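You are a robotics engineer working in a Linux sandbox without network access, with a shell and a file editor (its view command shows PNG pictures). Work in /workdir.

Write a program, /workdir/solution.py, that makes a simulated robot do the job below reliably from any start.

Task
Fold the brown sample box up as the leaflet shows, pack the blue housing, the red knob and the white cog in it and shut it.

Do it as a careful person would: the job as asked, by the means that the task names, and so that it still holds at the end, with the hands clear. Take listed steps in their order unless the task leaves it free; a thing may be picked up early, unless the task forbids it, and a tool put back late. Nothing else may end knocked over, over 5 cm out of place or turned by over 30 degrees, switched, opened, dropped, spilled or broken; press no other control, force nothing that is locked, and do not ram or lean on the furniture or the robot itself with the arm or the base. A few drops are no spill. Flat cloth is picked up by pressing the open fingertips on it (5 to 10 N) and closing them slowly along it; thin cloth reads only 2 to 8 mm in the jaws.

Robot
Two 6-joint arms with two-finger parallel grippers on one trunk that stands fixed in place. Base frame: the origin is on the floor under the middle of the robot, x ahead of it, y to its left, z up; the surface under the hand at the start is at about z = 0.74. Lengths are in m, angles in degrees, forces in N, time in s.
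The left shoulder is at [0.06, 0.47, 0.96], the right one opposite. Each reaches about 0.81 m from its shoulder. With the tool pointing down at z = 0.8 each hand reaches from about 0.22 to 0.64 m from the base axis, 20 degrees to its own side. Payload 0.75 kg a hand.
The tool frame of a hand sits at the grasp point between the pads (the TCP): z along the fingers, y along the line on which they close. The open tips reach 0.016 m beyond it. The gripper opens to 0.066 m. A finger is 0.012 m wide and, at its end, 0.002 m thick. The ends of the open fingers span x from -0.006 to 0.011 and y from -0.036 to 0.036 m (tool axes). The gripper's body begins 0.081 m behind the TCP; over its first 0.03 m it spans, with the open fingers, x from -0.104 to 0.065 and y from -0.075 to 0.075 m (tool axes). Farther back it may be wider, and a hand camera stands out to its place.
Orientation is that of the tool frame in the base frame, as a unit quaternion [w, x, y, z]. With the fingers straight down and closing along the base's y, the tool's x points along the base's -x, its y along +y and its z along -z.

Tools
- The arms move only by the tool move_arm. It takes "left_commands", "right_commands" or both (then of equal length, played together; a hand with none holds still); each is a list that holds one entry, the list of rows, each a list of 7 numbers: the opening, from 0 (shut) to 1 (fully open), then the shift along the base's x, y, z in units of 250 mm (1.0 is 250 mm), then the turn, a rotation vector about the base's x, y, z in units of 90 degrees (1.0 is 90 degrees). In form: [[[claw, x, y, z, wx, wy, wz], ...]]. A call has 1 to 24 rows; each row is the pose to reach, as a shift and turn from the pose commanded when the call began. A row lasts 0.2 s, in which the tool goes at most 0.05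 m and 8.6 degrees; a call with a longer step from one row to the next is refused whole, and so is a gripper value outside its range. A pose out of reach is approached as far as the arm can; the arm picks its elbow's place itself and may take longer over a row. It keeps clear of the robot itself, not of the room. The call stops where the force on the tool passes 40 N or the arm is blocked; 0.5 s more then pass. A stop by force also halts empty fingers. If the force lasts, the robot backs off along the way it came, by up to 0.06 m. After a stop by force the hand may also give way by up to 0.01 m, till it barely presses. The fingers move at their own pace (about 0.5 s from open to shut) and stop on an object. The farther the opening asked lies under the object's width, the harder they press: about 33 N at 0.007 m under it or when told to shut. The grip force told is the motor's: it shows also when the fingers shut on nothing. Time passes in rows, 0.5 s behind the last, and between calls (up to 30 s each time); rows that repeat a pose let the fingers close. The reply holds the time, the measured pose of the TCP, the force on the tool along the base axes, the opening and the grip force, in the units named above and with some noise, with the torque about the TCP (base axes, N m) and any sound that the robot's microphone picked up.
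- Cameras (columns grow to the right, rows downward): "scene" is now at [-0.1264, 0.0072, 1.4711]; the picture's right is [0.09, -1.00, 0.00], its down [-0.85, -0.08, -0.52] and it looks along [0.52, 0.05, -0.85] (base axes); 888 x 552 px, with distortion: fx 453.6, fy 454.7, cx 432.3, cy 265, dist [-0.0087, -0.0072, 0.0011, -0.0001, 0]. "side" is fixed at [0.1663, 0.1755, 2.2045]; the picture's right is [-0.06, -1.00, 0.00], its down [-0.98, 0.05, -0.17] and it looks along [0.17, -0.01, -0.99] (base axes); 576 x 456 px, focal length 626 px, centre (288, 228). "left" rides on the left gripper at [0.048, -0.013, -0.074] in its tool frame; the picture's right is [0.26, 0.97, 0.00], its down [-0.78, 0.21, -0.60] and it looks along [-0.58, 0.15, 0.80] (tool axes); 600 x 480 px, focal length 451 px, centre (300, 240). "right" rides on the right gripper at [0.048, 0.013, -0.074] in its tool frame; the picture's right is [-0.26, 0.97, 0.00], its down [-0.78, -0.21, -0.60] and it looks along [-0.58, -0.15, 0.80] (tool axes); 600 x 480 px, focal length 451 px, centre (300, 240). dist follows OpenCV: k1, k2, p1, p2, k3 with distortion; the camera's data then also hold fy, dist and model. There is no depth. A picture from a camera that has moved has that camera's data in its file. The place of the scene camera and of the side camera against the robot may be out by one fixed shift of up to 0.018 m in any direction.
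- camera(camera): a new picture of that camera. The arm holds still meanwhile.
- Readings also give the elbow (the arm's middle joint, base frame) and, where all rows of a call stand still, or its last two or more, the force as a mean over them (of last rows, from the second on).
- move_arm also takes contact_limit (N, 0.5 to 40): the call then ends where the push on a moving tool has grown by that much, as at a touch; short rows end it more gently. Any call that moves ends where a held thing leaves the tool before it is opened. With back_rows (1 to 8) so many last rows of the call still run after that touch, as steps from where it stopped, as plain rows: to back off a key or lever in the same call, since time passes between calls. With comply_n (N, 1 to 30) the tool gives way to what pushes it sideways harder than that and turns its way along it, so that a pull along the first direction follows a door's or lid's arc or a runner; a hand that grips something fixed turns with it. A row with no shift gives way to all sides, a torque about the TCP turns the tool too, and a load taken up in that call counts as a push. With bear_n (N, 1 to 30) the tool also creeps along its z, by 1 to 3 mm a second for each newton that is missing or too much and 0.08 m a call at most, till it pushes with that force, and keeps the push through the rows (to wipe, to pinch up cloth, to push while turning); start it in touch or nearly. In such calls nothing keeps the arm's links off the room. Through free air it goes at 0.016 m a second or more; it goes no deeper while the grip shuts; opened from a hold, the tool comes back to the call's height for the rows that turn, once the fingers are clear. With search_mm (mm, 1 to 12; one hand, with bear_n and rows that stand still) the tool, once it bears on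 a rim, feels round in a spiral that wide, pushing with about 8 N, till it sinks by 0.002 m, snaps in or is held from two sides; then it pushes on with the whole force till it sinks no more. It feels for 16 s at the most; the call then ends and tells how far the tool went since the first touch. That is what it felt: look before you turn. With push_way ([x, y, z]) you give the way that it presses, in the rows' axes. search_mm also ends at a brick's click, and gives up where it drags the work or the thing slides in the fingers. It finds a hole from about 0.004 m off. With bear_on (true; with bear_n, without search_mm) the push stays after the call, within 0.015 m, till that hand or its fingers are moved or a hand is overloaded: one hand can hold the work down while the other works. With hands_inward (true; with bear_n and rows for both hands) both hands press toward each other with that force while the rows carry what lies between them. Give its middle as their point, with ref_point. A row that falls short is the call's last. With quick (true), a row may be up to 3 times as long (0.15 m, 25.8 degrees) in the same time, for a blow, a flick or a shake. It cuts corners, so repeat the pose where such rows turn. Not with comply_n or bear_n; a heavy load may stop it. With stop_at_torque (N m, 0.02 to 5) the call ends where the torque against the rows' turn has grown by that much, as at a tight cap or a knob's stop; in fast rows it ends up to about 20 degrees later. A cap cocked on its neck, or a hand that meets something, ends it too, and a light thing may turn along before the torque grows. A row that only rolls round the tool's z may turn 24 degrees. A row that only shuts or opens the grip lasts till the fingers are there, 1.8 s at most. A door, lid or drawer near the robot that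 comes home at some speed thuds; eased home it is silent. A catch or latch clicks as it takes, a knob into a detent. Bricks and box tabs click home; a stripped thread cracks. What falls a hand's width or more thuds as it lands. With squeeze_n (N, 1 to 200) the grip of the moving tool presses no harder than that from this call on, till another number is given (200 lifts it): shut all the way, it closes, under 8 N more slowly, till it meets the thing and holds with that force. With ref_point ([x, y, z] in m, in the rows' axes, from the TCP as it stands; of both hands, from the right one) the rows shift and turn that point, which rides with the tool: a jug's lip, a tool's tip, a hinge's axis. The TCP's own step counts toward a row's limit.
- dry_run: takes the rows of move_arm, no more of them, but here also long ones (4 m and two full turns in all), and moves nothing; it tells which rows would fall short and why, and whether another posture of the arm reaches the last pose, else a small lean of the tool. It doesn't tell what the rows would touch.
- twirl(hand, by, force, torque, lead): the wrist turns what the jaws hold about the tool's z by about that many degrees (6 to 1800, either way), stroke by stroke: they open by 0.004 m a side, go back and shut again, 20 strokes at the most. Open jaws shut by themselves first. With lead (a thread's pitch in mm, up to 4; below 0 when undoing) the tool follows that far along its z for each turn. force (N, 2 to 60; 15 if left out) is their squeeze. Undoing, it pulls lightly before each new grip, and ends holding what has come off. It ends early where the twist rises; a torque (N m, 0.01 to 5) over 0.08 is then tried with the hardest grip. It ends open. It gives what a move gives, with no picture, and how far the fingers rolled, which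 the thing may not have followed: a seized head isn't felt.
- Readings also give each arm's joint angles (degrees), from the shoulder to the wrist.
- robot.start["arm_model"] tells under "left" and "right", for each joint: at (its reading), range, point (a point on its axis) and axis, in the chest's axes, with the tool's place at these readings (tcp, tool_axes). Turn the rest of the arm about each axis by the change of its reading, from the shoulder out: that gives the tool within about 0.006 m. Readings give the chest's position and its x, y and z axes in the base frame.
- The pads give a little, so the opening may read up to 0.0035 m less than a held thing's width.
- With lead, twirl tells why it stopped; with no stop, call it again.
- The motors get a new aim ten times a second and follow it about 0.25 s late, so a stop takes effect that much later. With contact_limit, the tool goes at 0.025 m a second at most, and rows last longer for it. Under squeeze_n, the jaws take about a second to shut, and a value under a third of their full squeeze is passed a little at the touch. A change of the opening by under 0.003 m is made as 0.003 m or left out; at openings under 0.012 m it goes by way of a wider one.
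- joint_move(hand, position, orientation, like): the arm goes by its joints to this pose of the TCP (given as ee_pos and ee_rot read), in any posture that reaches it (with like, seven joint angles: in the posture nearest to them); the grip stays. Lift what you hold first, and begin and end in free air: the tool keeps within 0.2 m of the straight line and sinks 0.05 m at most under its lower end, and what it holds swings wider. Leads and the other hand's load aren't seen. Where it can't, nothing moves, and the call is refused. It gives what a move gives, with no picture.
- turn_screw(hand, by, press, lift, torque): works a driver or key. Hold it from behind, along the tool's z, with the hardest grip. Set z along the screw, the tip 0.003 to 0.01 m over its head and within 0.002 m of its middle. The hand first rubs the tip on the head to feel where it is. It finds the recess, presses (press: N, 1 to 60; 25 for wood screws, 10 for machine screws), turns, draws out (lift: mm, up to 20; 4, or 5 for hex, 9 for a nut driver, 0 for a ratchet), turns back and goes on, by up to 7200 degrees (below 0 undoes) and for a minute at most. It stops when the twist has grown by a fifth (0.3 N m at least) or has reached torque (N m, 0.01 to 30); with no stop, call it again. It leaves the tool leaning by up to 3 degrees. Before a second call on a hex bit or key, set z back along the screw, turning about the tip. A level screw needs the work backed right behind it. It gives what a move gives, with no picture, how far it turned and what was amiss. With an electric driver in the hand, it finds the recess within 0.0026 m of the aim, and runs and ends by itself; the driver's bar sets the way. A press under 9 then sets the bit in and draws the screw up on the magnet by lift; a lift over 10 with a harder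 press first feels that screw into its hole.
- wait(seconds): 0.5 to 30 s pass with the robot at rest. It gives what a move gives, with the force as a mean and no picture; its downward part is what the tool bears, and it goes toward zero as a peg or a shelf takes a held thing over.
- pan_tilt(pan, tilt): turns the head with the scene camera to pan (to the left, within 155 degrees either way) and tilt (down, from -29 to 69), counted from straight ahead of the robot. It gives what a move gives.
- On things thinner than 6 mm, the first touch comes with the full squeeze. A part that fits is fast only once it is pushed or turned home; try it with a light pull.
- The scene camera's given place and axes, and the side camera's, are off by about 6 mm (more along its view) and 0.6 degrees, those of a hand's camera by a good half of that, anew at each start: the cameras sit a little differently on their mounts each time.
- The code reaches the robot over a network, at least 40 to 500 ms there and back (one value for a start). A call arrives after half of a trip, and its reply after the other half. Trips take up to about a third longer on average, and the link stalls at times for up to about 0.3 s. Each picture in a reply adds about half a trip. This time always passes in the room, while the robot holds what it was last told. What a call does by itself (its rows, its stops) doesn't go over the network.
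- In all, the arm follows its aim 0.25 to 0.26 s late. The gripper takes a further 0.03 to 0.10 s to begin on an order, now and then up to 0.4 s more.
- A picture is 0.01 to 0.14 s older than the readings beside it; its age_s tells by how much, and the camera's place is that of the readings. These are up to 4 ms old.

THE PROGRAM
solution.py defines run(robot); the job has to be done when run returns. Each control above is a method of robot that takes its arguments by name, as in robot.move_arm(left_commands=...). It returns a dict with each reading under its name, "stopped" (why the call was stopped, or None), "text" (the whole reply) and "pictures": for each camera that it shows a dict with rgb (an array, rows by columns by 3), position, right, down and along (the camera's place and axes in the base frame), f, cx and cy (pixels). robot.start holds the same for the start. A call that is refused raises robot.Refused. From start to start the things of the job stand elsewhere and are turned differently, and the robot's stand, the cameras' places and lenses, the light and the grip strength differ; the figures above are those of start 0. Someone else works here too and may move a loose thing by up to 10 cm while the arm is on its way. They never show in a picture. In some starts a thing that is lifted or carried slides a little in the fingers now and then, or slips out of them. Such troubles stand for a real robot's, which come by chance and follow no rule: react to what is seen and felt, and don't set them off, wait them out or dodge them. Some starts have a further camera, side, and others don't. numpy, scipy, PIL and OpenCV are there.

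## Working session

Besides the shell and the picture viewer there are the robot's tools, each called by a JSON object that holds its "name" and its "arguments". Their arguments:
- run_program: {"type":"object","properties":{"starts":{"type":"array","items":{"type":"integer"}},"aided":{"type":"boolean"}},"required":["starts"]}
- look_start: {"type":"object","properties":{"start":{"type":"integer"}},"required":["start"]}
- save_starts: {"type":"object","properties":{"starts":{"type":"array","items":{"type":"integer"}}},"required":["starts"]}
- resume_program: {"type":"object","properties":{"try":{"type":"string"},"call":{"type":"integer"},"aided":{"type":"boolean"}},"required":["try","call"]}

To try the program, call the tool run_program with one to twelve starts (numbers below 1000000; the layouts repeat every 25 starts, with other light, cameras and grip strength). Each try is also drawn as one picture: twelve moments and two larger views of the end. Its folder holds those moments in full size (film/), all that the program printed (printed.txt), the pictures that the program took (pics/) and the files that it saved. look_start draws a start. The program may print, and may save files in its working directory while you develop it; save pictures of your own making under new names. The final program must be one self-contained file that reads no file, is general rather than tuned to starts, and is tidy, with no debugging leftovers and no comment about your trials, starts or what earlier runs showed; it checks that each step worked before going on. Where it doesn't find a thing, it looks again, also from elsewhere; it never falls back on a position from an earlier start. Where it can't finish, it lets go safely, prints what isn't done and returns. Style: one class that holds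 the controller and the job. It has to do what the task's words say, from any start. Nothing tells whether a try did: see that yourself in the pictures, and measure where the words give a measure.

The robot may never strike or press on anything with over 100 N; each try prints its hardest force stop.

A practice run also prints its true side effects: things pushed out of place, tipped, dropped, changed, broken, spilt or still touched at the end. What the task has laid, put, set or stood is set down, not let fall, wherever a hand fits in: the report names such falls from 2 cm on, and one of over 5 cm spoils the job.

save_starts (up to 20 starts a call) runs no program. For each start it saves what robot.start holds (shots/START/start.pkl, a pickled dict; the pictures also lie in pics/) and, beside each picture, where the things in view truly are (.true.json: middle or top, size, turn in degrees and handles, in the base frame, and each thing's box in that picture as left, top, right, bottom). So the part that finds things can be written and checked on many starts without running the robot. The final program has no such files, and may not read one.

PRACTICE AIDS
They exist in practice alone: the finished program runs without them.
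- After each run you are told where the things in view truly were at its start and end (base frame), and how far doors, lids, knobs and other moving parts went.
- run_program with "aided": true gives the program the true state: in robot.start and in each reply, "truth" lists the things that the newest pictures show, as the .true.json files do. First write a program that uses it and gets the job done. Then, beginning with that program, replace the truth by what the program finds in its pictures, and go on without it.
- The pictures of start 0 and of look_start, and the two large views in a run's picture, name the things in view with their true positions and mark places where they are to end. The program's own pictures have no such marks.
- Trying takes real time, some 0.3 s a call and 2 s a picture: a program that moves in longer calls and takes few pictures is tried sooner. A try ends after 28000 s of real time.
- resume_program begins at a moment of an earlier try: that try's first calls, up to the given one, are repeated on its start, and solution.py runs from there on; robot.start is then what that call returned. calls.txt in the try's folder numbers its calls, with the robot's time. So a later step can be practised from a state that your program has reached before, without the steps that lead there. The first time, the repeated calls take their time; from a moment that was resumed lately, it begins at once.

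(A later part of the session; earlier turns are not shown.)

```bash
cd /workdir && cat src/e_skill.py
```

```text
    # ------------------------------------------------------------ skills

    def approach(self, hand, p, R, opening, height=0.04):
        """Hovers over a pose and corrects arm and box by the hand's camera."""
        self.travel(hand, p + UP * height, R, opening)
        self.settle(hand)
        self.loosen(POSE, [0.002, 0.002, 0.01])
        if not self.look(self.picture(hand)):
            raise RuntimeError('the box is not as it was seen')

    def holding(self, o):
        point = on_panel(self.x, o.panel, o.u, o.v, 1.5)
        R = aim(self.heading(o.hand, point) + o.turn, o.lean, o.roll)
        return tip_at(point, R), R

    def plan_hold(self, hand, states, others, spots, limit):
        """The best way for a hand to pin the box at one of some spots, clear of the other hand's work."""
        def keys(o):
            o.panel, o.u, o.v, _ = spots[o.spot]
            p, R = self.holding(o)
            return [(p, R, 0, x) for x in states] + [(p + UP * 0.04, R, 0, self.x)]

        return self.choose(keys, lambda o: spots[o.spot][3] + abs(o.turn) / 200 + abs(o.lean - 25) / 100
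                           + abs(o.roll) / 400 + 9 * (o.lean * abs(o.roll) > 2400),
                           others, 0.002, limit, hand=[hand], spot=range(len(spots)),
                           turn=(0, 20, -20, 40, -40, 60, -60), lean=(15, 25, 35, 45), roll=(0, 45, -45, 90, -90))

    def plan(self, keys, dislike, spots, push=NONE, **choices):
        """The best way for one hand to do some work with a push, and for the other to pin the box meanwhile."""
        ways = [self.choose(keys, dislike, hand=[hand], side=[side], **choices) for hand in HANDS for side in (1, -1)]
        best, least = None, np.inf
        for o in sorted(ways, key=lambda o: o.cost):
            if o.cost > least - 0.3:
                break
            arm, work = self.arms[o.hand], keys(o)
            joints = [inverse(arm, p, R) for p, R, *_ in work] * bool(push.any())
            sent = [(*forward(arm, q + yielding(arm, q, push) * (1.1 + 0.15 * self.troubles)), OPEN) for q in joints]
            hold = self.plan_hold(OTHER[o.hand], [key[3] for key in work], self.balls(o.hand, work + sent), spots(o),
                                  least - o.cost)
            if hold:
                best, least = (o, hold), o.cost + hold.cost
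        return best

    def spots(self, panel, us, vs, near):
        """Places to pin a panel at, each with a dislike that grows with its distance from a point of the blank."""
        return [(panel, u, v, np.hypot(u - near[0], v - near[1]) / 125) for u in us for v in vs]

    def press(self, hand, p, R, force):
        self.arms[hand].at = np.array([0, 0, TIP])
        p = p + UP * self.touch_down(hand, p, R)
        ramp = np.linspace((0.002, 9), (0, force - min(self.troubles, 3)), 3)
        self.move(hand, [(p + UP * height, R, None, -UP * part) for height, part in ramp], hold=1)
        self.note('held')

    def hold_down(self, o, force=14):
        """Pins the box to the table with shut fingers."""
        hand = o.hand
        self.park(OTHER[hand])
        self.approach(hand, *self.holding(o), 0)
        self.press(hand, *self.holding(o), force)
        self.arms[hand].way[:] = 0
        self.go(hand)

    def let_go(self, hand):
        self.move(hand, [(None, None, None, NONE), (self.arms[hand].p + UP * 0.05,)], step=0.02)

    def at_edge(self, o, name, shape, tilt, back=0.0, deep=1.0):
        """The pose and the push with which one open finger bears on a flap's edge or, past upright, on its face."""
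        x = bent(self.x, shape)
        c, way, normal, axis = crease(x, name, o.along)
        out = np.cross(UP, axis)
        slope = (np.arctan2(way[2], way @ out) / RAD + 90) % 360 - 90
        R, down = across(out, axis, o.side, o.lean, tilt), -rot(axis * tilt * RAD) @ UP
        edge = c + way * FLAPS[name].length * MM + normal * CARD / 2
        depth = np.interp(slope - tilt, [36, 58, 72, 90, 150], [0.006, 0.014, 0.02, 0.02, 0.014]) * deep
        if slope <= 90 + tilt:
            point = edge + down * min(depth, (edge[2] - TABLE) / -down[2])
            push = np.cross(axis, down) * -np.interp(slope - tilt, [35, 60, 90], [10, 6, 3])
        else:
            point, push = edge - way * depth, -normal * np.interp(slope, [90, 155], [3, 9])
        if back:
            point = point + out * (back + max((edge - point) @ out, 0))
        return tip_at(point + UP * o.floor, R, o.side * OPEN / 2), R, OPEN, push, x

    def plan_edge(self, name, pose, shapes, force, **choices):
        flap = FLAPS[name]
        edges = {along: crease(bent(self.x, {name: 0}), name, along) for along in flap.spots}
        overhang = {along: (c + way * flap.length * MM)[0] < self.table.front + 0.01 for along, (c, way, *_) in edges.items()}

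        def keys(o):
            poses = [pose(o, shape) for shape in shapes[::-3]] + [pose(o, shapes[0], 0.01)]
            return [(p, R, width, x) for p, R, width, _, x in poses]

        def dislike(o):
            return (abs(abs(o.lean) - 10) / 40 + 6 * overhang[o.along]
                    + (flap.spots.index(o.along) - max(self.prised[name] - 1, 0)) % len(flap.spots) / 20
                    + sum(values.index(getattr(o, key)) / 4 for key, values in choices.items()))

        def spots(o):
            (panel, us, vs), axis = flap.hold, np.abs(PANELS[name][3])
            return [(panel, u, v, np.linalg.norm((np.array([u, v]) - PANELS[name][2]) * axis[::-1]) / 200
                     + ((axis @ [u, v] - o.along) * force / 550) ** 2) for u in us for v in vs]

        return self.plan(keys, dislike, spots, -edges[flap.spots[0]][1] * force, along=flap.spots, floor=[0.0],
                         lean=(0, 8, -8, 15, -15, 25, -25, 35, -35), **choices)

    def reach_edge(self, name, pose, shapes, force, **choices):
        """Pins the box with one hand and brings a finger of the other to a flap's edge."""
        o, hold = self.plan_edge(name, pose, shapes, force, **choices)
        hand, arm = o.hand, self.arms[o.hand]
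        self.hold_down(hold, 20 if force > 10 else 17)
        self.approach(hand, *pose(o, shapes[0], 0.01)[:3])
        p, R = pose(o, shapes[0], 0.01)[:2]
        arm.at, height = np.array([0, o.side * OPEN / 2, TIP]), p[2] - tip_at(UP * TABLE, R, o.side * OPEN / 2)[2]
        if height < 0.02:
            o.floor = self.touch_down(hand, p - UP * height, R)
        else:
            self.go(hand, p, R, step=0.02, hold=1)
            self.settle(hand)
        return o

    def prise(self, name, shapes, force):
        """Bends a flat flap off the table: a finger presses so hard on its edge that friction lifts it."""
        def pose(o, shape, back=0.0):
            return self.at_edge(o, name, shape, o.ramp, back, 0)

        o = self.reach_edge(name, pose, shapes, force, ramp=(-12, -7))
        hand, inward = o.hand, np.cross(crease(self.x, name, 0)[3], UP)
        self.expected = {crease: (0, angle * 0.4, angle + 6) for crease, angle in shapes[-1].items()}
        self.prised[name] += 1
        self.go(OTHER[hand], push=-UP * 20 - inward * force / 3)
        self.move(hand, [(*pose(o, shapes[0], 0.01)[:3], inward * 5 - UP * 4), pose(o, shapes[0])[:3]], step=0.003, hold=2)
        self.note('at edge')
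        self.move(hand, [(None, None, None, inward * force * share - UP * 4) for share in (0.5, 0.75, 1)], hold=1)
        self.note('pressed')
        self.move(hand, [(*pose(o, shape)[:3], inward * force + UP) for shape in shapes], hold=1)
        self.note('prised')
        self.move(hand, [(None, None, None, NONE), pose(o, shapes[-1], 0.012)[:3]])
        self.withdraw(hand)

    def sweep(self, name, shapes, dwell, strength=1.0, ramps=(-14, -7), tilts=(0,)):
        """Carries a raised flap's edge through some shapes with one finger."""
        def pose(o, shape, back=0.0, force=strength):
            tilt = np.interp(sum(shape.values()), [28, 70], [o.ramp, o.tilt])
            p, R, width, push, x = self.at_edge(o, name, shape, tilt, back)
            return p, R, width, push * force, x

        o = self.reach_edge(name, pose, shapes, 7, ramp=ramps, tilt=tilts)
        self.expected = {crease: (0, max(set_angle(angle), self.angle(crease)), max(angle * 0.8, 45))
                         for crease, angle in shapes[-1].items()}
        if FLAPS[name] is SIDE:
            self.expected.update({ear: (-45, -36, -8) for ear in EARS if PANELS[ear][0] == name and self.angle(ear) < 5})
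        self.go(o.hand, *pose(o, shapes[0], force=0)[:4], step=0.004)
        self.swept[name] += 1
        done = [shape for shape in shapes if sum(shape.values()) < 142]
        self.move(o.hand, [pose(o, shape)[:4] for shape in done], hold=1)
        for shape in self.path([name], [shapes[-1][name]], start=[done[-1][name]], step=4)[1:] * (len(done) < len(shapes)):
            if np.linalg.norm(self.arms[o.hand].force) > 30 or self.pose(o.hand)[0][2] < pose(o, shapes[-1])[0][2]:
                break
            done.append(shape)
            self.go(o.hand, *pose(o, shape)[:4], hold=1)
        self.dwell(dwell)
        back = [shape for shape in done[::-1] if sum(shape.values()) > 0.45 * sum(shapes[-1].values())]
        self.move(o.hand, [pose(o, shape, force=0)[:4] for shape in back] + [pose(o, back[-1], 0.012, 0)[:4]])
        self.withdraw(o.hand)

    def withdraw(self, hand):
        self.rise(hand, 0.06)
        self.park(hand)
        self.let_go(OTHER[hand])

    def dwell(self, seconds):
        """Keeps a fold pressed, so that its crease sets."""
        while seconds > 0:
            self.read(self.robot.wait(seconds=float(np.clip(seconds, 0.5, 30))))
            seconds -= 30

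    def path(self, names, *stages, start=None, step=7):
        """Shapes that lead from the present angles of some creases through stages, in small steps."""
        stages, shapes = np.array([start or [self.angle(name) for name in names], *stages], float), []
        for a, b in zip(stages, stages[1:]):
            shapes += list(np.linspace(a, b, int(np.abs(b - a).sum() / step) + 2)[bool(shapes):])
        return [dict(zip(names, shape)) for shape in shapes]

    def fold_ear(self, name):
        """Gathers an ear between the jaws, takes it by its faces and turns it about its crease."""
        side, splayed = PANELS[name][0], self.angle(name) < 10
        angles = np.linspace(max(self.angle(name), 15), 152 if name in BACK_EARS else 148, 20)

        def pose(o, angle, wide=False):
            x = bent(self.x, {name: angle, side: np.interp(angle, [20, 80], [self.angle(side), 92])})
            c, way, normal, _ = crease(x, name, -110 if 'left' in name else 110)
            slant = np.tan(o.lean * RAD)
            R = frame(-crease(x, side, 0)[1] - way * slant, normal * o.side)
            point = c + way * (0.042 - 0.017 * slant) + (normal * 0.024 - way * 0.02) * (wide and splayed)
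            return point - R[:, 2] * TIP, R, OPEN if wide else 0.004, x

        def keys(o):
            return [pose(o, angle) for angle in angles[::-3]] + [pose(o, angles[0], True)]

        spots = self.spots('base', (-40, 0, 40), np.array([0, 30, 60, 108]) * -np.sign(PANELS[name][2][1]), (0, 0))
        o, hold = self.plan(keys, lambda o: abs(o.lean) / 40, lambda o: spots, lean=(0, 10, -10, 20, -20, 30))
        hand = o.hand
        self.hold_down(hold, 15)
        self.approach(hand, *pose(o, angles[0], True)[:3], 0.06)
        self.go(hand, *pose(o, angles[0], True)[:2], step=0.02, hold=1)
        self.settle(hand)
        self.expected = {name: (min(self.angle(name), 0) - 5, self.angle(name), 60)}
        self.go(hand, *pose(o, angles[0])[:2], 0.012, step=0.006)
        self.clamp(hand, 25, name)
        self.expected = {name: (-45, 85, 100)}
        self.swept[name] += 1
        self.move(hand, [pose(o, angle)[:2] for angle in angles[1:]], hold=1)
        self.dwell(6)
        self.move(hand, [pose(o, angle)[:2] for angle in angles[::-1] if angle > 84])
        self.go(hand, opening=0.024, hold=2)
        self.withdraw(hand)

    def clamp(self, hand, force, name):
        self.go(hand, opening=0, hold=5, squeeze_n=force)
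        self.note('clamped')
        if self.arms[hand].width < 0.8 * MM:
            raise RuntimeError(f'the {name} was not caught')

    def raise_front(self):
        _, top, inner = [self.angle(name) for name in FRONT]
        shapes = self.path(FRONT, (15, top + 5, inner + 5), (92, top + 7, inner + 7))
        self.sweep('inner wall', shapes, 4, 0.4, (-45, -35), (-45, -35, -25))

    def roll_front(self):
        """With one finger behind the front wall and one on the inner wall, rolls the wall over and clicks it home."""
        wall, top = self.angle('front wall'), self.angle('wall top', 'inner wall')
        stages = between([(wall - 8, top - 5, 40, -58), (62, max(top, 40), 42, -58), (68, max(top, 70), 42, -52),
                          (70, max(top, 92), 42, -38), (80, 100, 42, -26), (90, 110, 42, -10), (90, 135, 41, 5),
                          (90, 152, 41, 12)], 2)
        pinches = (90, 162, 41, 8), (90, 172, 40, 2), (90, 180, 39, -3), (90, 180, 41, 3), (90, 180, 43, 8), (90, 180, 44, 13)

        def pose(o, stage):
            wall, top, radius, tilt = stage
            x = bent(self.x, dict(zip(FRONT, (wall, min(top * 0.65, 90), top - min(top * 0.65, 90)))))
            c, way, normal, axis = crease(x, 'inner wall', o.along)
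            tip, R = c + way * radius * MM + normal * CARD / 2, across(np.cross(UP, axis), axis, o.side, o.lean, tilt)
            c, way, normal, _ = crease(x, 'front wall', o.along)
            corner, closing = c + way * 0.053 + normal * CARD / 2 - tip, R[:, 1] * o.side
            width = min(max(corner @ closing, corner @ normal / max(closing @ normal, 0.1)), OPEN)
            return tip_at(tip, R, -o.side * width / 2), R, width, x

        def keys(o):
            return [pose(o, stage) for stage in stages[::3]]

        o, hold = self.plan(keys, lambda o: abs(o.along) / 100 + abs(o.lean) / 30,
                            lambda o: self.spots('base', (-30, 0, 30), (10, 35, 55), (0, 10)), along=(0, 15, -15),
                            lean=(0, 10, -10, 20, -20))
        hand = o.hand
        self.hold_down(hold)
        p, R, width, _ = pose(o, stages[0])
        self.approach(hand, p - R[:, 2] * 0.03, R, width, 0)
        self.go(hand, *pose(o, stages[0])[:3], step=0.02, hold=1)
        self.settle(hand)
        self.expected, self.clicked = dict(zip(FRONT, ((40, 80, 90), (0, 56, 90), (0, 35, 100)))), False
        self.move(hand, [(*pose(o, stage)[:3], -UP * np.interp(stage[1], [100, 130], [0, 3])) for stage in stages],
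                  step=0.008, turn=5, hold=1)
        self.note('roll')
        for stage in pinches:
            self.go(hand, *pose(o, stage)[:2], 0, NONE, turn=3, hold=3, squeeze_n=200)
            self.note('pinch')
            if self.clicked and stage[1] == 180:
                self.expected = {}
                self.assume(LOCKED, 0.01)
< truncated lines 271-346 >
...0.05)
        self.go(hand, *pose(o, 0)[:2], step=0.02, hold=1)
        self.settle(hand)
        self.clamp(hand, 15, o.wall)
        self.move(hand, [pose(o, share)[:2] for share in np.linspace(0, o.share, 9)[1:]], step=0.012, turn=3, hold=1)
        self.x[POSE] = self.on_way(goal, o.share)
        self.go(hand, opening=0.04, hold=2)
        self.rise(hand, 0.06)

    def grip_front(self, hand, work):
        """Clamps the front wall from the side, clear of the lid's way and of the other hand."""
        def pose(o, back=0.0):
            c, _, normal, axis = crease(self.x, 'front wall', o.along)
            R = across(normal, axis, o.side, o.lean, 0)
            return tip_at(c - normal * 0.0034 + UP * o.height, R) - R[:, 2] * back, R

        def keys(o):
            return ([(*pose(o), 0.01, key[3]) for key in work]
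                    + [(*pose(o, back), 0.022, work[-1][3]) for back in (0, 0.03, 0.07)])

        o = self.choose(keys, lambda o: abs(o.along) / 300 + abs(o.lean) / 100 + o.height * 20, self.balls(OTHER[hand], work),
                        hand=[hand], along=(-55, -45, -30, 30, 45, 55), side=(1, -1), height=(0.024, 0.032),
                        lean=(30, -30, 40, -40, 48, -48, 55, -55))
        self.approach(hand, *pose(o, 0.06), 0.04, 0)
        self.go(hand, *pose(o), step=0.02, hold=1)
        self.settle(hand)
        self.clamp(hand, 25, 'front wall')

    def back_off(self, hand, opening, distance, park=True):
        arm = self.arms[hand]
        self.go(hand, opening=opening, hold=2)
        self.go(hand, arm.p - arm.R[:, 2] * distance, push=NONE, step=0.025)
        if park:
            self.park(hand)

    def raise_lid(self):
        """Takes the lid by its flap and bends it up far enough for a finger to get under it."""
        start, flap = np.array([self.angle('back wall'), self.angle('lid')]), self.angle('lid flap')

        def pose(o, t):
            wall, lid = start + ((o.goal, 14) - start) * t
            x = bent(self.x, {'back wall': wall, 'lid': lid, 'lid flap': flap - 14 * t})
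            c, way, _, axis = crease(x, 'lid flap', o.along)
            R = across(np.cross(UP, axis), axis, o.side, o.lean, wall + lid + flap - 14 * t - 90)
            return tip_at(c + way * 0.02, R), R, 0.004, x

        def keys(o):
            return [pose(o, t) for t in (0, 0.5, 1)]

        o = self.choose(keys, lambda o: abs(o.along) / 100 + abs(o.lean) / 40 + (56 - o.goal) / 6, hand=HANDS,
                        along=(0, 25, -25), side=(1, -1), lean=(0, 15, -15, 30, -30), goal=(56, 50, 44))
        hand = o.hand
        self.park(hand)
        self.grip_front(OTHER[hand], keys(o))
        p, R = pose(o, 0)[:2]
        self.approach(hand, p - R[:, 2] * 0.05, R, 0.03, 0)
        self.go(hand, *pose(o, 0)[:2], step=0.02, hold=1)
        self.settle(hand)
        self.clamp(hand, 15, 'lid flap')
        self.expected = {'back wall': (0, set_angle(o.goal - 5), 42), 'lid': (-6, 0, 12)}
        self.move(hand, [pose(o, t)[:2] for t in np.linspace(0, 1, 13)[1:]], hold=1)
        self.dwell(5)
        self.move(hand, [pose(o, t)[:2] for t in np.linspace(1, 0.4, 7)[1:]])
        self.x = pose(o, 0.4)[3]
        self.back_off(hand, 0.03, 0.05)
        self.back_off(OTHER[hand], 0.022, 0.08)
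        self.x = bent(self.x, {'lid flap': flap})

    def pin_front(self, hand, work):
        """Presses both open fingertips on the front wall's top from before it, clear of the lid's way."""
        def pose(o):
            R = aim(self.x[2] / RAD + 90, o.lean)
            return tip_at(on_panel(self.x, 'base', 0, -71, 53.5), R), R

        o = self.choose(lambda o: [(*pose(o), 0.05, key[3]) for key in work], lambda o: abs(o.lean - 55) / 40,
                        self.balls(OTHER[hand], work), hand=[hand], lean=(45, 50, 55, 60))
        self.approach(hand, *pose(o), 0.05, 0.03)
        self.press(hand, *pose(o), 12)
        self.note('pinned')

    def on_lid(self, o, stage):
        """The pose in which shut fingertips bear on the lid from behind, or at a radius below zero on the back wall."""
        wall, lid, radius, lean = stage
        x = bent(self.x, {'back wall': wall, 'lid': lid})
        c, way, normal, _ = crease(bent(x, {'lid': lid * (radius > 0)}), 'lid', 0)
        R = aim(self.x[2] / RAD - 90 + o.turn, lean, o.roll)
        return c + way * radius * MM + normal * 0.004 - R[:, 2] * TIP, R, 0, x

    def swing_lid(self, shut):
        """One hand holds the front wall while the other pushes the lid up from behind: upright, or on over the box."""
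        wall, lid = self.angle('back wall'), self.angle('lid')
        if wall + lid < 16:
            return self.raise_lid()
        if lid < 30 or wall < 25:
            route = [(wall - 3, lid - 5, 130, 55), (40, 14, 135, 55), (70, 18, 130, 55), (90, 22, 125, 50)]
            route = route[:1] + [(a, max(b, lid + 4), *rest) for a, b, *rest in route[1:] if a > wall + 5]
            route += [(90, 46, 122, 45)] * shut
        else:
            route = [(wall - 5, lid, -5, 55), (91, lid, -9, 55), (91, lid, -1, 55), (90, lid + 6, 30, 50)]
        stages = between(route + [(90, 66, 112, 40)] * shut, 3)
        o = self.choose(lambda o: [self.on_lid(o, stage) for stage in stages[::3]],
                        lambda o: abs(o.turn) / 40 + abs(o.roll) / 200, hand=HANDS, turn=(0, 15, -15, 30, -30),
                        roll=(0, 45, -45, 90, -90))
        hand, holder = o.hand, OTHER[o.hand]
        self.park(hand)
        (self.pin_front if shut else self.grip_front)(holder, [self.on_lid(o, stage) for stage in stages[::3]])
        self.expected = {'back wall': (0, 50, 90), 'lid': (0, 40 if shut else 6, 90)}
        p, R = self.on_lid(o, stages[0])[:2]
        self.travel(hand, p + rot_z(self.x[2]) @ [0, 0.06, 0], R, 0)
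        self.settle(hand)
        self.go(hand, p, step=0.02, hold=1)
        self.move(hand, [self.on_lid(o, stage)[:2] for stage in stages[1:]], step=0.016, hold=1)
        self.note('lid')
        if shut:
            self.assume({'back wall': 90}, 1.5)
            self.assume({'lid': 64, 'lid flap': self.angle('lid flap')}, 5)
            self.go(holder, push=NONE)
            self.go(holder, self.arms[holder].p + rot_z(self.x[2]) @ [0, -0.01, 0.007], step=0.004)
            self.back_off(holder, 0.05, 0.06, False)
            self.tuck_flap(holder)
        else:
            self.dwell(5)
            self.move(hand, [self.on_lid(o, stage)[:2] for stage in stages[:0:-1] if stage[0] > 35], step=0.02)
            self.x = bent(self.x, {'back wall': 50, 'lid': 6})
            self.back_off(hand, 0, 0.04)
            self.back_off(holder, 0.022, 0.08)

    def tuck_flap(self, hand):
        """Takes the lid over, one finger on it and one on its flap, and tucks that in while the other hand backs the box."""
        backer, ahead, rest, lid = OTHER[hand], self.x[2] / RAD - 90, self.angle('lid flap'), self.angle('lid')

        def straddle(o, lid, flap, radius, width=0.052, lift=0.0):
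            x = bent(self.x, {'back wall': 90, 'lid': lid, 'lid flap': flap})
            c, way, normal, axis = crease(x, 'lid flap', 0)
            _, along, top, _ = crease(x, 'lid', 0)
            tip = c + way * radius * MM + normal * CARD / 2
            depth = (c - tip) @ top + CARD / 2
            R = rot(axis * (np.arcsin(depth / width) + lift * RAD)) @ frame(-top, -along * o.side)
            return tip_at(tip, R, -o.side * width / 2), R, width, x

        def pressing(o, lid):
            x = bent(self.x, {'back wall': 90, 'lid': lid, 'lid flap': 92})
            R = aim(ahead, 3, 90 * -o.side)
            return tip_at(on_panel(x, 'lid', 0, 240, -1.5), R, o.side * OPEN / 2), R, OPEN, x

        def backing(o, back=0.0):
            R = aim(ahead, o.lean, o.roll)
            return on_panel(self.x, 'base', 0, 85 + back, 41) - R @ [0.001, 0, TIP], R, 0, self.x

        o = self.choose(lambda o: [straddle(o, lid, rest, 26, lift=35), straddle(o, 78, 101, 26), pressing(o, 90)],
                        lambda o: 0, hand=[hand], side=(1, -1))
        b = self.choose(lambda b: [backing(b)], lambda b: abs(b.lean - 55) / 40, self.balls(hand, [pressing(o, 90)]),
                        hand=[backer], lean=(45, 55, 65), roll=(90, -90, 0))
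        self.loosen(POSE, [0.003, 0.003, 0.02])
        self.approach(hand, on_panel(self.x, 'base', 0, -175, 80), straddle(o, 78, 101, 26)[1], 0.052, 0)
        p, R, width, _ = straddle(o, self.angle('lid'), self.angle('lid flap'), 26, lift=35)
        self.approach(hand, p - R[:, 2] * 0.03, R, width, 0)
        rest, lid = self.angle('lid flap'), self.angle('back wall', 'lid') - 90
        p, R = straddle(o, lid, rest, 26, lift=35)[:2]
        self.go(hand, p + UP * 0.007, R, step=0.015, hold=1)
        self.settle(hand)
        self.go(hand, *straddle(o, lid + 2, rest + 5, 26, lift=30)[:3], step=0.004, hold=1)
        self.rise(backer, 0.03, step=0.01)
        self.approach(backer, *backing(b, 30)[:3], 0)
        self.go(backer, *backing(b, 8)[:3], step=0.012, hold=1)
        self.settle(backer)
        self.go(backer, *backing(b)[:3], step=0.004, hold=1)
        self.note('backed')
        self.go(hand, *straddle(o, lid + 2, rest + 5, 26)[:3], hold=1)

        def tuck(*stages):
            for lid, flap, radius in stages:
                p, R, _, x = straddle(o, lid, flap, radius)
                push = -crease(x, 'lid flap', 0)[2] * np.interp(flap, [rest, 100], [0, 5.5])
                self.go(hand, p, R, None, push, step=0.005, hold=1)
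                self.go(backer, push=-push * [0.8, 0.8, 0])
                self.note('tuck')

        tuck((67, 80, 28), (67, 95, 30))
        for more in 0, 7, 14:
            tuck((68, 110 + more, 31), (74, 108 + more, 31), (79, 102 + more, 25))
            if self.lag(hand) < 0.0055:
                break
        tuck((83, 94, 17), (86, 90, 10))
        self.go(backer, push=NONE)
        self.go(hand, *pressing(o, 87)[:3], -UP * 2, step=0.005, hold=2)
        self.note('eased')
        self.go(hand, *pressing(o, 90)[:3], -UP * 5, step=0.005, hold=2)
        self.x = bent(pressing(o, 90)[3], {'lid flap': 88})
        self.expected = {'back wall': (41, 50, 90), 'lid': (23, 50, 96), 'lid flap': (28, 55, 95)}
        self.dwell(5)
        self.let_go(hand)
        self.note('free')
        self.back_off(backer, 0, 0.04)
        self.park(hand)

    def transfer(self, name, spots):
        """Picks an item up and sets it down on the best of some spots, carrying it as low as can be."""
        item, oblong = self.items.pop(name), name == 'housing'

        def pose(o, spot=None, height=ITEMS[name].grip):
            point = np.r_[item.centre[:2], self.floor(item.centre)] if spot is None else spot
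            ahead = self.heading(o.hand, point)
            if spot is None and oblong:
                ahead += (item.yaw / RAD - ahead + 90) % 180 - 90
            R = aim(ahead + (o.turn if spot is None else o.spin), o.lean)
            p = point - R[:, 2] * 0.007
            p[2] = tip_at(point + UP * height, R)[2]
            return p, R

        o = self.choose(lambda o: [(*pose(o), OPEN, self.x), (*pose(o, spots[o.spot]), ITEMS[name].width + 0.01, self.x)],
                        lambda o: o.spot / 10 + abs(o.turn) / 200 + abs(o.spin) / 200 + abs(o.lean) / 40, hand=HANDS,
                        spot=range(len(spots)), turn=(0, 180) if oblong else (0, 30, -30, 60, -60, 90, -90),
                        spin=(0, 20, -20, 40, -40, 65, -65, 90, -90), lean=(0, 10, -10, 20, -20, 30, 40))
        hand, arm, planned = o.hand, self.arms[o.hand], item
        self.items[name], (p, R) = item, pose(o)
        self.park(OTHER[hand])
        self.travel(hand, p + R @ [0.025, 0, -0.065], R, OPEN)
        self.settle(hand)
        picture = self.picture(hand)
        item, eye = self.sight_item(name, picture), self.viewpoint(picture)[0]
        if not item or np.linalg.norm(item.centre - planned.centre) > 0.03:
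            raise RuntimeError(f'the {name} is not where it was seen')
        p, R = min((pose(SimpleNamespace(**{**vars(o), 'turn': o.turn + turn}), None, 0) for turn in (0, 180)),
                   key=lambda grasp: np.linalg.norm(rotvec(grasp[1] @ R.T)))
        self.go(hand, p - R[:, 2] * 0.035, R, step=0.02, hold=1)
        self.settle(hand)
        floor = self.feel_floor(hand, p)
        if floor > 0.009:
            raise RuntimeError(f'a finger came down on the {name}')
        p, parallax = p + UP * (floor + ITEMS[name].grip), (item.centre - eye) / (item.centre - eye)[2] - UP
        self.move(hand, [(p, None, None, NONE), (p + parallax * np.clip(floor, -0.005, 0.003),)], hold=1)
        self.go(hand, opening=0, hold=5, squeeze_n=20)
        self.note('gripped')
        if arm.width < 0.01:
            raise RuntimeError(f'the {name} was not caught')
        self.held = hand, arm.p, arm.R
        del self.items[name]
        p, R = pose(o, spots[o.spot])
        self.carry(hand, item, spots[o.spot], p, R)
        item.centre = spots[o.spot] + UP * 0.01
        self.items[name] = item
        self.set_down(hand, p)
        self.sight_item(name, self.picture(hand))

    def carry(self, hand, item, spot, p1, R1):
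        arm, start = self.arms[hand], np.r_[item.centre[:2], self.floor(item.centre)]
        ring = np.array([[np.cos(a), np.sin(a), 0, 0] for a in np.arange(10) * np.pi / 5] + [[0] * 4]) * item.radius
        route, heights, swing = [], [], rotvec(R1 @ arm.R.T)
        for t in np.linspace(0, 1, int(np.linalg.norm(p1 - arm.p) / 0.015) + 3):
            p, R = arm.p + (p1 - arm.p) * t, rot(swing * t) @ arm.R
            balls = np.vstack([hand_balls(arm, p, R, arm.width), ring + [*(start + (spot - start) * t), 0]])
            route.append((p, R))
            tight = [h for h in np.arange(0.008, 0.26, 0.006) if card_gap(panel_frames(self.x), balls + [0, 0, h, 0]).min() < 0.01]
            free = [h for h in np.arange(0.014, 0.12, 0.006) if self.room(balls + [0, 0, h, 0]).min() > 0.008]
            heights.append(max(max(tight, default=0) + 0.006, min(free, default=0.06)))
        heights = [max(heights[max(0, i - 1):i + 2]) for i in range(len(heights))]
        self.move(hand, [(p + UP * h, R) for (p, R), h in zip(route, heights)], step=0.025, hold=1, loose=False)
        self.settle(hand)
        self.go(hand, p1 + UP * 0.008, step=0.012, hold=1, loose=False)
        if arm.width < 0.01:
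            raise RuntimeError('the item slipped from the fingers')

    def set_down(self, hand, p):
        self.go(hand, p + UP * (self.feel_floor(hand, p) + MM), push=NONE, hold=1)
        self.note('set down')
        self.go(hand, opening=min(OPEN, self.arms[hand].width + 0.01), hold=2)
        self.held = None
        self.rise(hand, 0.07, step=0.025)

    def floor(self, point):
        """The height of what lies under a point: the table, or the box's bottom."""
        return TABLE + CARD * (card_gap(panel_frames(self.x), np.array([[*point[:2], TABLE, 0]]))[0] < MM)
```

```bash
cd /workdir && cat src/f_job.py
```

```text
    # ------------------------------------------------------------ the job

    def station(self, x, y, margin):
        """A pose for the box square to the robot: near x, y, but a margin behind the table's edge and off the leaflet."""
        way = 1 if np.cos(self.x[2]) > 0 else -1
        pose = np.array([max(x, self.table.front + margin), y * way, np.pi / 2 * (1 - way)])
        pose[0] -= max(0.016 - self.leaflet_gap(pose), 0)
        return pose

    def make_room(self, goal):
        """Moves the items that lie in the box's way to a goal to places that it never comes near; tells if any was."""
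        def gap(poses, centre, radius):
            balls = np.array([[*point[:2], TABLE, radius] for point in centre])
            return np.min([card_gap(panel_frames(np.r_[pose, self.x[ANGLES]]), balls) for pose in poses], axis=0)

        way = [self.on_way(goal, share) for share in np.linspace(0, 1, 9)]
        later, moved = way + [self.station(*station) for station in STATIONS.values()], False
        for name in ITEMS:
            if name not in self.items:
                self.search(name)
            item = self.items[name]
            if self.inside(name) or gap(way, [item.centre], item.radius)[0] > 0.025:
                continue
            spots = np.array(list(product(np.arange(self.table.front + 0.06, 0.53, 0.03),
                                          np.arange(max(self.table.right + 0.05, -0.48), 0.5, 0.03), [TABLE])))
            others = np.array([[*other.centre, other.radius] for other in self.items.values() if other is not item])
            balls = np.c_[spots + UP * 0.05, np.full(len(spots), item.radius)]
            spare = np.minimum.reduce([gap(later, spots, item.radius), ball_gap(balls, others) - 0.025, self.room(balls) + 0.03])
            effort = np.linalg.norm(spots - item.centre, axis=1) + 1.5 * np.abs(spots[:, 0] - 0.4) + over((0.045 - spare) * 40)
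            self.transfer(name, spots[np.argsort(effort)[:6]])
            self.survey()
            moved = True
        return moved

    def effort(self, name):
        """How hard a side is to fold where the blank lies."""
        rim = on_edges(panel_frames(bent(self.x, {name: 45})))
        cramped = self.room(np.insert(rim[rim[:, 2] > TABLE + 0.02], 3, 0, axis=1)).min() < 0.005
        plans = self.plan_edge(name, lambda o, shape, back=0.0: self.at_edge(o, name, shape, 0, back), self.path([name], [153]), 7)
        return (20 * cramped - 2 * self.raised(name) + self.prised[name] / 3 + 0.6 * self.nearer(name)
                + sum(o.cost for o in plans))

    def square_up(self):
        """Nudges the flat blank until both arms can work well on one of its sides."""
        while self.nudges < 9:
            self.make_room(self.x[POSE])
            goal = self.station(*STATIONS['flat'])
            off = np.abs(np.r_[goal[:2] - self.x[:2], wrap(goal[2] - self.x[2])])
            if (off < [0.09, 0.05, 15 * RAD]).all() or min(map(self.effort, SIDES)) < 2.8:
                return
            o = self.plan_nudge(goal)
            self.nudges += 1
            if not self.make_room(pushed(self.x[POSE], o.point, o.way, o.length)):
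                self.nudge(o)
                self.survey()

    def bring(self, station):
        """Slides the box to where the arms can do the next step."""
        for _ in range(5):
            goal = self.station(*STATIONS[station])
            self.make_room(goal)
            if (np.abs(goal[:2] - self.x[:2]) < [0.011, 0.018]).all() and abs(wrap(goal[2] - self.x[2])) < 6 * RAD:
                return
            self.slide_box([name for name in SIDES if self.angle(name) > 60], goal)
            self.survey()

    def raised(self, name):
        """Whether a flap's edge is far enough off the table for a finger to get a hold on it."""
        c, way, _, _ = crease(self.x, name, 0)
        return c[2] + way[2] * FLAPS[name].length * MM > TABLE + CARD / 2 + 0.004

    def lift(self, name, creases, angles, force):
        if not self.raised(name):
            self.prise(name, self.path(creases, angles), force * min(1 + 0.15 * self.prised[name], 1.4))
            self.survey()
        return self.raised(name)

    def fold_flap(self, name, goal, dwell, **options):
        if self.lift(name, [name], [29], 18):
            self.sweep(name, self.path([name], [goal]), dwell, **options)
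            if name in SIDES + WINGS:
                self.survey()
                self.inspect(name)

    def nearer(self, name):
        return crease(self.x, name, 0)[0][0] < self.x[0]

    def upright(self, name):
        """Whether a side, an ear or a wing stands well enough; after two folds a little less will do."""
        return self.angle(name) > UPRIGHT[name] - 7 * (self.swept[name] > 1)

    def fold_side(self):
        names = [name for name in SIDES if not self.upright(name)]
        name = max(names, key=self.angle)
        if max(map(self.angle, SIDES)) < 60:
            self.square_up()
            name = min(names, key=self.effort)
        elif self.angle(name) < 60:
            self.bring('near side' if self.nearer(name) else 'far side')
        self.fold_flap(name, 163, 6)

    def fold_front(self):
        if self.angle('front wall') > 38:
            self.roll_front()
        elif self.lift('inner wall', FRONT, (10, 7, 22), 14):
            self.raise_front()

    def raise_back(self):
        """Bends the back wall up. Where only the lid has given way, an ear lies over the wall and is folded again."""
        ear = min(BACK_EARS, key=self.angle)
        if self.angle('lid') > max(self.angle('back wall'), 12) and self.angle(ear) < 84 and self.swept[ear] < 3:
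            self.fold_ear(ear)
        else:
            self.swing_lid(False)

    def pack(self, name):
        self.search(name)
        self.transfer(name, [on_panel(self.x, 'base', *ITEMS[name].place, 1.5)])
        self.stowed.add(name)

    def packed(self, name):
        return self.inside(name) and (name in self.stowed or self.troubles > 3)

    def inside(self, name):
        item = self.items.get(name)
        if item is None or self.angle(*FRONT) < 250:
            return False
        u, v, _ = (item.centre - on_panel(self.x, 'base', 0, 0)) @ rot_z(self.x[2])
        return abs(u) < 0.08 and abs(v) < 0.07

    def steps(self):
        """The steps of the job: what each does, where, how it is done and how it is known to be done."""
        def bent_to(angle, *names):
            return lambda: self.angle(*names) > angle

        steps = [('find the box', None, self.prepare, lambda: self.prepared),
                 ('fold one side', None, self.fold_side, lambda: any(map(self.upright, SIDES))),
                 ('fold the other side', None, self.fold_side, lambda: all(map(self.upright, SIDES)))]
        steps += [(f'fold the {name}', 'front', partial(self.fold_ear, name), partial(self.upright, name)) for name in EARS]
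        steps += [('lock the front wall', 'front', self.fold_front, bent_to(250, *FRONT))]
        wings = [(f'fold the {name}', 'wings', partial(self.fold_flap, name, 158, 6), partial(self.upright, name))
                 for name in WINGS]
        flap = ('fold the lid flap', 'wings', partial(self.fold_flap, 'lid flap', 108, 4, tilts=(-15, 0, -25)),
                bent_to(36, 'lid flap'))
        steps += [*wings, flap, *wings]
        steps += [('raise the back wall', 'lid', self.raise_back,
                   lambda: self.angle('back wall') > max(24, 38 - self.angle('lid')))]
        steps += [(f'pack the {name}', 'lid', partial(self.pack, name), partial(self.packed, name)) for name in ITEMS] * 2
        return steps + [('shut the lid', 'lid', partial(self.swing_lid, True), bent_to(168, 'back wall', 'lid'))]

    def prepare(self):
        self.read(self.robot.pan_tilt(pan=0, tilt=55))
        self.map_table(self.survey())
        for hand in HANDS:
            self.calibrate(hand)
            self.park(hand)
        self.map_table(self.survey())
        self.prepared = True

    def recover(self):
        """Puts back what is held, lets go of the box and takes the hands away."""
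        if self.held and self.arms[self.held[0]].width > 0.01:
            hand, p, R = self.held
            here = self.arms[hand].p
            high = max(here[2], TABLE + 0.09)
            self.go(hand, np.r_[here[:2], high], None, 0, step=0.02, hold=1)
            self.anchor(hand)
            self.move(hand, [(np.r_[p[:2], high], R), (p + UP * 0.016,)], step=0.02, hold=1)
            self.settle(hand)
            self.set_down(hand, p)
        self.held = None
        for hand, arm in sorted(self.arms.items(), key=lambda entry: entry[1].width < 0.8 * MM):
            if not arm.parked:
                self.go(hand, arm.p + UP * 0.002, push=NONE)
                self.go(hand, opening=min(arm.width + 0.015 * (arm.width > 0.8 * MM), OPEN), hold=2)
                self.go(hand, arm.p - arm.R[:, 2] * 0.03 + UP * 0.03, step=0.015)
        for hand in HANDS:
            self.park(hand)

    def achieve(self, station, work, done):
        """Works on a step, and looks at the outcome, until it is done or there have been too many tries."""
        self.troubles, upset = 0, False
        for _ in range(8):
            try:
                if upset:
                    self.recover()
                    self.survey()
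                    upset = False
                if not done():
                    if station:
                        self.bring(station)
                    work()
                    self.survey()
                if done():
                    return True
            except (RuntimeError, self.robot.Refused) as trouble:
                print(f'Trying again: {trouble}.')
                self.note('TROUBLE')
                self.troubles, upset = self.troubles + 1, True
        return False

    def run(self):
        todo = self.steps()
        while todo and self.achieve(*todo[0][1:]):
            self.mark(todo[0][0])
            todo.pop(0)
        try:
            self.recover()
        except (RuntimeError, self.robot.Refused) as trouble:
            print(f'The hands could not be taken away: {trouble}.')
        print('Not done: ' + ', '.join(dict.fromkeys(step[0] for step in todo)) + '.' if todo else 'The box is folded, packed and shut.')


def run(robot):
    BoxPacker(robot).run()
```

```bash
cd /workdir && sed -n 266,350p src/e_skill.py
```

```text
            self.go(hand, *pose(o, stage)[:2], 0, NONE, turn=3, hold=3, squeeze_n=200)
            self.note('pinch')
            if self.clicked and stage[1] == 180:
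                self.expected = {}
                self.assume(LOCKED, 0.01)
                break
        self.go(hand, opening=0.03, hold=3)
        self.withdraw(hand)

    def leaflet_gap(self, pose):
        """How far the box would be from the leaflet's foot in some poses."""
        foot, facing, half = self.leaflet
        rim = on_edges(panel_frames(np.r_[NONE, self.x[ANGLES]]))[::4] @ PLANE
        rim = (placed(pose[..., None, :], rim) - foot @ PLANE) / (facing @ PLANE)
        return np.where(np.abs(rim.imag) < half, rim.real, 1).min(-1)

    def on_way(self, goal, share):
        """The box's pose part way to a goal, kept off the leaflet."""
        pose = self.x[POSE] + np.r_[goal[:2] - self.x[:2], wrap(goal[2] - self.x[2])] * share
        return pose + self.leaflet[1] * max(0.012 - self.leaflet_gap(pose), 0) * min(share * 5, 1)

    def plan_nudge(self, goal):
        """The push on the flat blank's edge that brings it nearest to a goal."""
        outside = np.insert(on_edges(panel_frames(self.x), EDGE_POINTS + EDGE_NORMALS * 0.02), 3, 0.016, axis=1)
        free = np.flatnonzero(card_gap(panel_frames(self.x), outside) > 0)[::9]
        points, ways, lengths = map(np.array, zip(*[
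            (EDGE_POINTS[i] @ PLANE, -EDGE_NORMALS[i] @ PLANE * np.exp(1j * slant * RAD), length)
            for i in free for slant in (0, 15, -15) for length in (0.04, 0.085)]))

        after = pushed(self.x[POSE], points, ways, lengths)
        finger = np.minimum(placed(self.x[POSE], points - ways * 0.015).real, placed(after, points).real)
        off = np.c_[after[:, :2] - goal[:2], wrap(after[:, 2] - goal[2])] / [0.04, 0.04, 0.4]
        misses = (np.linalg.norm(off, axis=1) + 50 * (finger < self.table.front + 0.015)
                  + over((min(0.02, self.leaflet_gap(self.x[POSE])) - self.leaflet_gap(after)) / 0.006))

        def keys(o):
            o.point, o.way, o.length = points[o.push], ways[o.push], lengths[o.push]
            return [(*self.nudging(o, share), 0, self.x) for share in (-0.015 / o.length, 1)]

        return self.choose(keys, lambda o: misses[o.push] + o.lean / 100, touching=0.1, hand=HANDS,
                           push=range(len(points)), lean=(0, 15, 30), roll=(90, -90))

    def nudging(self, o, share):
        """The pose of the shut fingers part way through a push."""
        spot = placed(pushed(self.x[POSE], o.point, o.way, o.length * share), o.point - o.way * 0.003)
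        point = np.array([spot.real, spot.imag, TABLE])
        R = aim(self.heading(o.hand, point), o.lean, o.roll)
        return point - R[:, 2] * TIP, R

    def nudge(self, o):
        """Slides the flat blank with the fingertips at its edge, just off the table, on which they would stick."""
        hand, shares = o.hand, np.linspace(-0.015 / o.length, 1, 8)
        self.park(OTHER[hand])
        self.approach(hand, *self.nudging(o, shares[0]), 0)
        height = lift = self.touch_down(hand, *self.nudging(o, shares[0])) + 1.2 * MM
        for share in shares:
            p, R = self.nudging(o, share)
            self.go(hand, p + UP * lift, R, push=NONE, step=0.008, hold=1)
            lift += 0.7 * (p[2] + height - self.pose(hand)[0][2])
            self.note(f'nudge {(self.pose(hand)[0][2] - p[2] - height) * 1e3:.1f}')
        self.x[POSE] = pushed(self.x[POSE], o.point, o.way, o.length)
        self.let_go(hand)

    def slide_box(self, walls, goal):
        """Takes the box by an upright wall and slides it as far towards a pose as one grip allows."""
        def pose(o, share):
            x = bent(self.x, {o.wall: self.angle(o.wall) + o.flex})
            x[POSE] = self.on_way(goal, share)
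            c, way, _, axis = crease(x, o.wall, o.along)
            R = across(np.cross(UP, axis), axis, o.side, o.lean, x[slot(o.wall)] / RAD - 90)
            return tip_at(c + way * 0.026, R), R, 0.03, x

        def keys(o):
            return [pose(o, o.share * t) for t in (0, 0.5, 1)]

        o = self.choose(keys, lambda o: abs(o.along) / 150 + abs(o.lean) / 60 + 4 * (1 - o.share) + o.flex / 10,
                        hand=HANDS, wall=walls, along=(0, 40, -40), side=(1, -1), lean=(0, 15, -15, 30, -30, 40, -40),
                        share=(1, 0.7, 0.4), flex=(0, 8) if len(walls) == 1 else (0,))
        hand = o.hand
        self.park(OTHER[hand])
        self.approach(hand, *pose(o, 0)[:2], 0.04, 0.05)
        self.go(hand, *pose(o, 0)[:2], step=0.02, hold=1)
        self.settle(hand)
        self.clamp(hand, 15, o.wall)
        self.move(hand, [pose(o, share)[:2] for share in np.linspace(0, o.share, 9)[1:]], step=0.012, turn=3, hold=1)
```

```bash
cd /workdir && cat src/d_see.py
```

```text
    # ------------------------------------------------------------ seeing

    def loosen(self, part, by):
        i = np.arange(len(self.x))[part]
        self.spread[i, i] += np.square(by)

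    def slacken(self, hand):
        """Half forgets how the play in an arm's joints lay at the last picture."""
        play = np.arange(len(self.x))[JOINTS[hand]][6:]
        self.x[play] /= 2
        self.spread[play] /= 2
        self.spread[:, play] /= 2
        self.loosen(JOINTS[hand], np.r_[0.15 * PLAY, 0.87 * PLAY])

    def assume(self, angles, doubt):
        """Takes some creases to be at given angles, within a doubt (all in degrees)."""
        self.x = bent(self.x, angles)
        for k in map(slot, angles):
            self.spread[k] = self.spread[:, k] = 0
            self.spread[k, k] = (doubt * RAD) ** 2

    def angle(self, *names):
        return sum(self.x[slot(name)] for name in names) / RAD

    def viewpoint(self, picture, x=None):
        """Where the camera of a new picture truly is, and its axes."""
        x, arm = self.x if x is None else x, self.arms.get(picture['camera'])
        if arm is None:
            axes = camera_axes(picture)
            return np.array(picture['position']) + x[HEAD][:3], axes @ rot(x[HEAD][3:])
        p, R = forward(arm, arm.q + offsets(x, picture['camera']))
        return p + R @ arm.mount[0], R @ arm.mount[1]

    def hidden(self, picture):
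        """The part of a picture that the hands and the items may cover."""
        camera, (eye, axes) = picture['camera'], self.viewpoint(picture)
        mask = np.zeros(picture['rgb'].shape[:2], np.uint8)
        if camera in HANDS:
            mask |= finger_mask(picture, self.arms[camera].mount, self.arms[camera].width)
        balls = np.vstack([self.balls(hand) for hand in HANDS if hand != camera]
                          + [[*item.centre, item.radius - 0.009] for item in self.items.values()])
        depths = (balls[:, :3] - eye) @ axes[:, 2]
        for pixel, radius, depth in zip(project(picture, eye, axes, balls[:, :3]), balls[:, 3], depths):
            if depth > 0.04 and np.abs(pixel).max() < 3000:
                cv2.circle(mask, pixel.astype(int).tolist(), int(picture['f'] * (radius + 0.012) / depth), 1, -1)
        return mask

    def look(self, picture, reaches=(40, 28, 20, 12, 8, 5, 4, 3), tolerance=0.2):
        """Fits box and camera to the card's edges in a picture; tells whether the picture bears the fit out."""
        camera, tint, mask = picture['camera'], tints(picture['rgb']), self.hidden(picture)
        if camera in HANDS:
            self.slacken(camera)
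        x, information = self.x.copy(), np.linalg.inv(self.spread)
        free = [k for k in np.r_[SHAPE, JOINTS.get(camera, HEAD)] if self.spread[k, k] > 1e-7]
        for reach in reaches:
            points, found, normals, seen = match_edges(picture, tint, mask, *self.viewpoint(picture, x), x, reach)

            def residuals(x):
                pixels = project(picture, *self.viewpoint(picture, x), on_edges(panel_frames(x), points))
                return ((pixels - found) * normals).sum(1)[seen]

            x, total, _ = robust_fit(residuals, x, self.x, information, max(2 if camera in HANDS else 1, reach / 4), free)
        self.wrong = mismatch(picture, tint, mask, *self.viewpoint(picture, x), x)  # dev
        if mismatch(picture, tint, mask, *self.viewpoint(picture, x), x) > tolerance:
            return False
        self.x, self.spread = x, np.linalg.inv(total)
        for hand, arm in self.arms.items():
            arm.p, arm.R = forward(arm, arm.aim + offsets(x, hand))
        return True

    def sight_box(self, picture, turns):
        """Finds the box in a picture, and how far the creases that were worked on are bent now."""
        view, before = top_view(picture, *self.viewpoint(picture)), (self.x.copy(), self.spread.copy())
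        springy = [k for k in map(slot, NAMES[1:]) if self.spread[k, k] > 1e-7]
        shapes = [self.x] + [bent(self.x, dict(zip(self.expected, angles))) for angles in zip(*self.expected.values())]
        self.x = max(shapes + [best_pose(view, x, turns) for x in shapes], key=lambda x: agreement(view, x)).copy()
        for reaches in (8, 6, 4, 3), (3, 2, 2, 1.5):
            self.spread = before[1].copy()
            self.loosen(POSE, [0.1, 0.1, 0.2])
            self.loosen(springy, 1.2 * RAD)
            self.assume({name: self.angle(name) for name in self.expected}, 5)
            found = agreement(view, self.x) > 4000 and self.look(picture, reaches, 0.08 if picture['camera'] in HANDS else 0.2)
            if reaches[0] > 3:
                self.x = best_bend(view, self.x, self.expected)
        if not found:
            self.x, self.spread = before
        return found

    def sight_item(self, name, picture):
        known = self.items.get(name)
        item = find_item(name, picture, *self.viewpoint(picture), known and known.centre)
        if item:
            self.items[name] = item
        return item

    def views(self):
        """Pictures of the table: from the head with the arms out of the way, then from the hands."""
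        for hand in HANDS:
            self.park(hand)
        yield self.picture('scene')
        for hand, arm in self.arms.items():
            for x, y in (0.24, 0.15), (0.36, 0.3), (0.24, 0.36):
                p = np.array([x, -y * arm.sign, 1.02])
                self.travel(hand, p, aim(self.heading(hand, p), 0), OPEN)
                yield self.picture(hand)
            self.park(hand)
        yield self.picture('scene')

    def survey(self):
        """Finds the box anew, and those items that are in view."""
        for picture in self.views():
            if self.sight_box(picture, range(-45, 46, 3) if self.located else range(0, 360, 3)):
                self.expected, self.located = {}, True
                for name in ITEMS:
                    self.sight_item(name, picture)
                self.note('survey')
                return picture
        raise RuntimeError('the box is not to be found')

    def search(self, name):
        if not any(self.sight_item(name, picture) for picture in self.views()):
            raise RuntimeError(f'the {name} is not to be found')

    def inspect(self, name):
        """Measures a flap's angle by a hand camera that sees its edge against the table, not against other card."""
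        c, out, _, axis = crease(bent(self.x, {name: 0}), name, FLAPS[name].spots[0])

        def keys(o):
            eye = c - out * 0.07 + axis * o.along + UP * 0.19
            R = aim(np.angle((c - eye) @ PLANE, deg=True), 0)
            return [(eye - R @ self.arms[o.hand].mount[0], R, OPEN, self.x)]

        o = self.choose(keys, lambda o: abs(abs(o.along) - 0.12) * 10, hand=HANDS, along=(0.12, -0.12, 0.16, -0.16))
        self.park(OTHER[o.hand])
        self.travel(o.hand, *keys(o)[0][:3])
        picture, before = self.picture(o.hand), (self.x.copy(), self.spread.copy())
        tint, mask, viewpoint = tints(picture['rgb']), self.hidden(picture), self.viewpoint(picture)
        self.assume({name: min(range(0, 106, 5), key=lambda angle: mismatch(picture, tint, mask, *viewpoint,
                                                                           bent(self.x, {name: angle})))}, 6)
        if not self.look(picture):
            self.x, self.spread = before
        self.note('look')

    def map_table(self, picture):
        view = top_view(picture, *self.viewpoint(picture))
        self.table, self.leaflet = find_table(view), find_leaflet(view) or self.leaflet

    def calibrate(self, hand):
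        arm = self.arms[hand]

        def keys(o):
            p = on_panel(self.x, 'base', 0, o.v, 90)
            return [(p, aim(self.heading(hand, p), o.lean), OPEN, self.x)]

        o = self.choose(keys, lambda o: abs(o.v - 50) / 300 + o.lean / 30, hand=[hand], v=(-60, 0, 60, 120, 200),
                        lean=(0, 10, 20, 30))
        self.travel(hand, *keys(o)[0][:3])
        picture = self.picture(hand)
        arm.mount = fit_mount(picture, arm.mount, arm.width) or arm.mount
        return self.look(picture, (70, 55, 40, 28, 20, 12, 8, 5, 4, 3))
```

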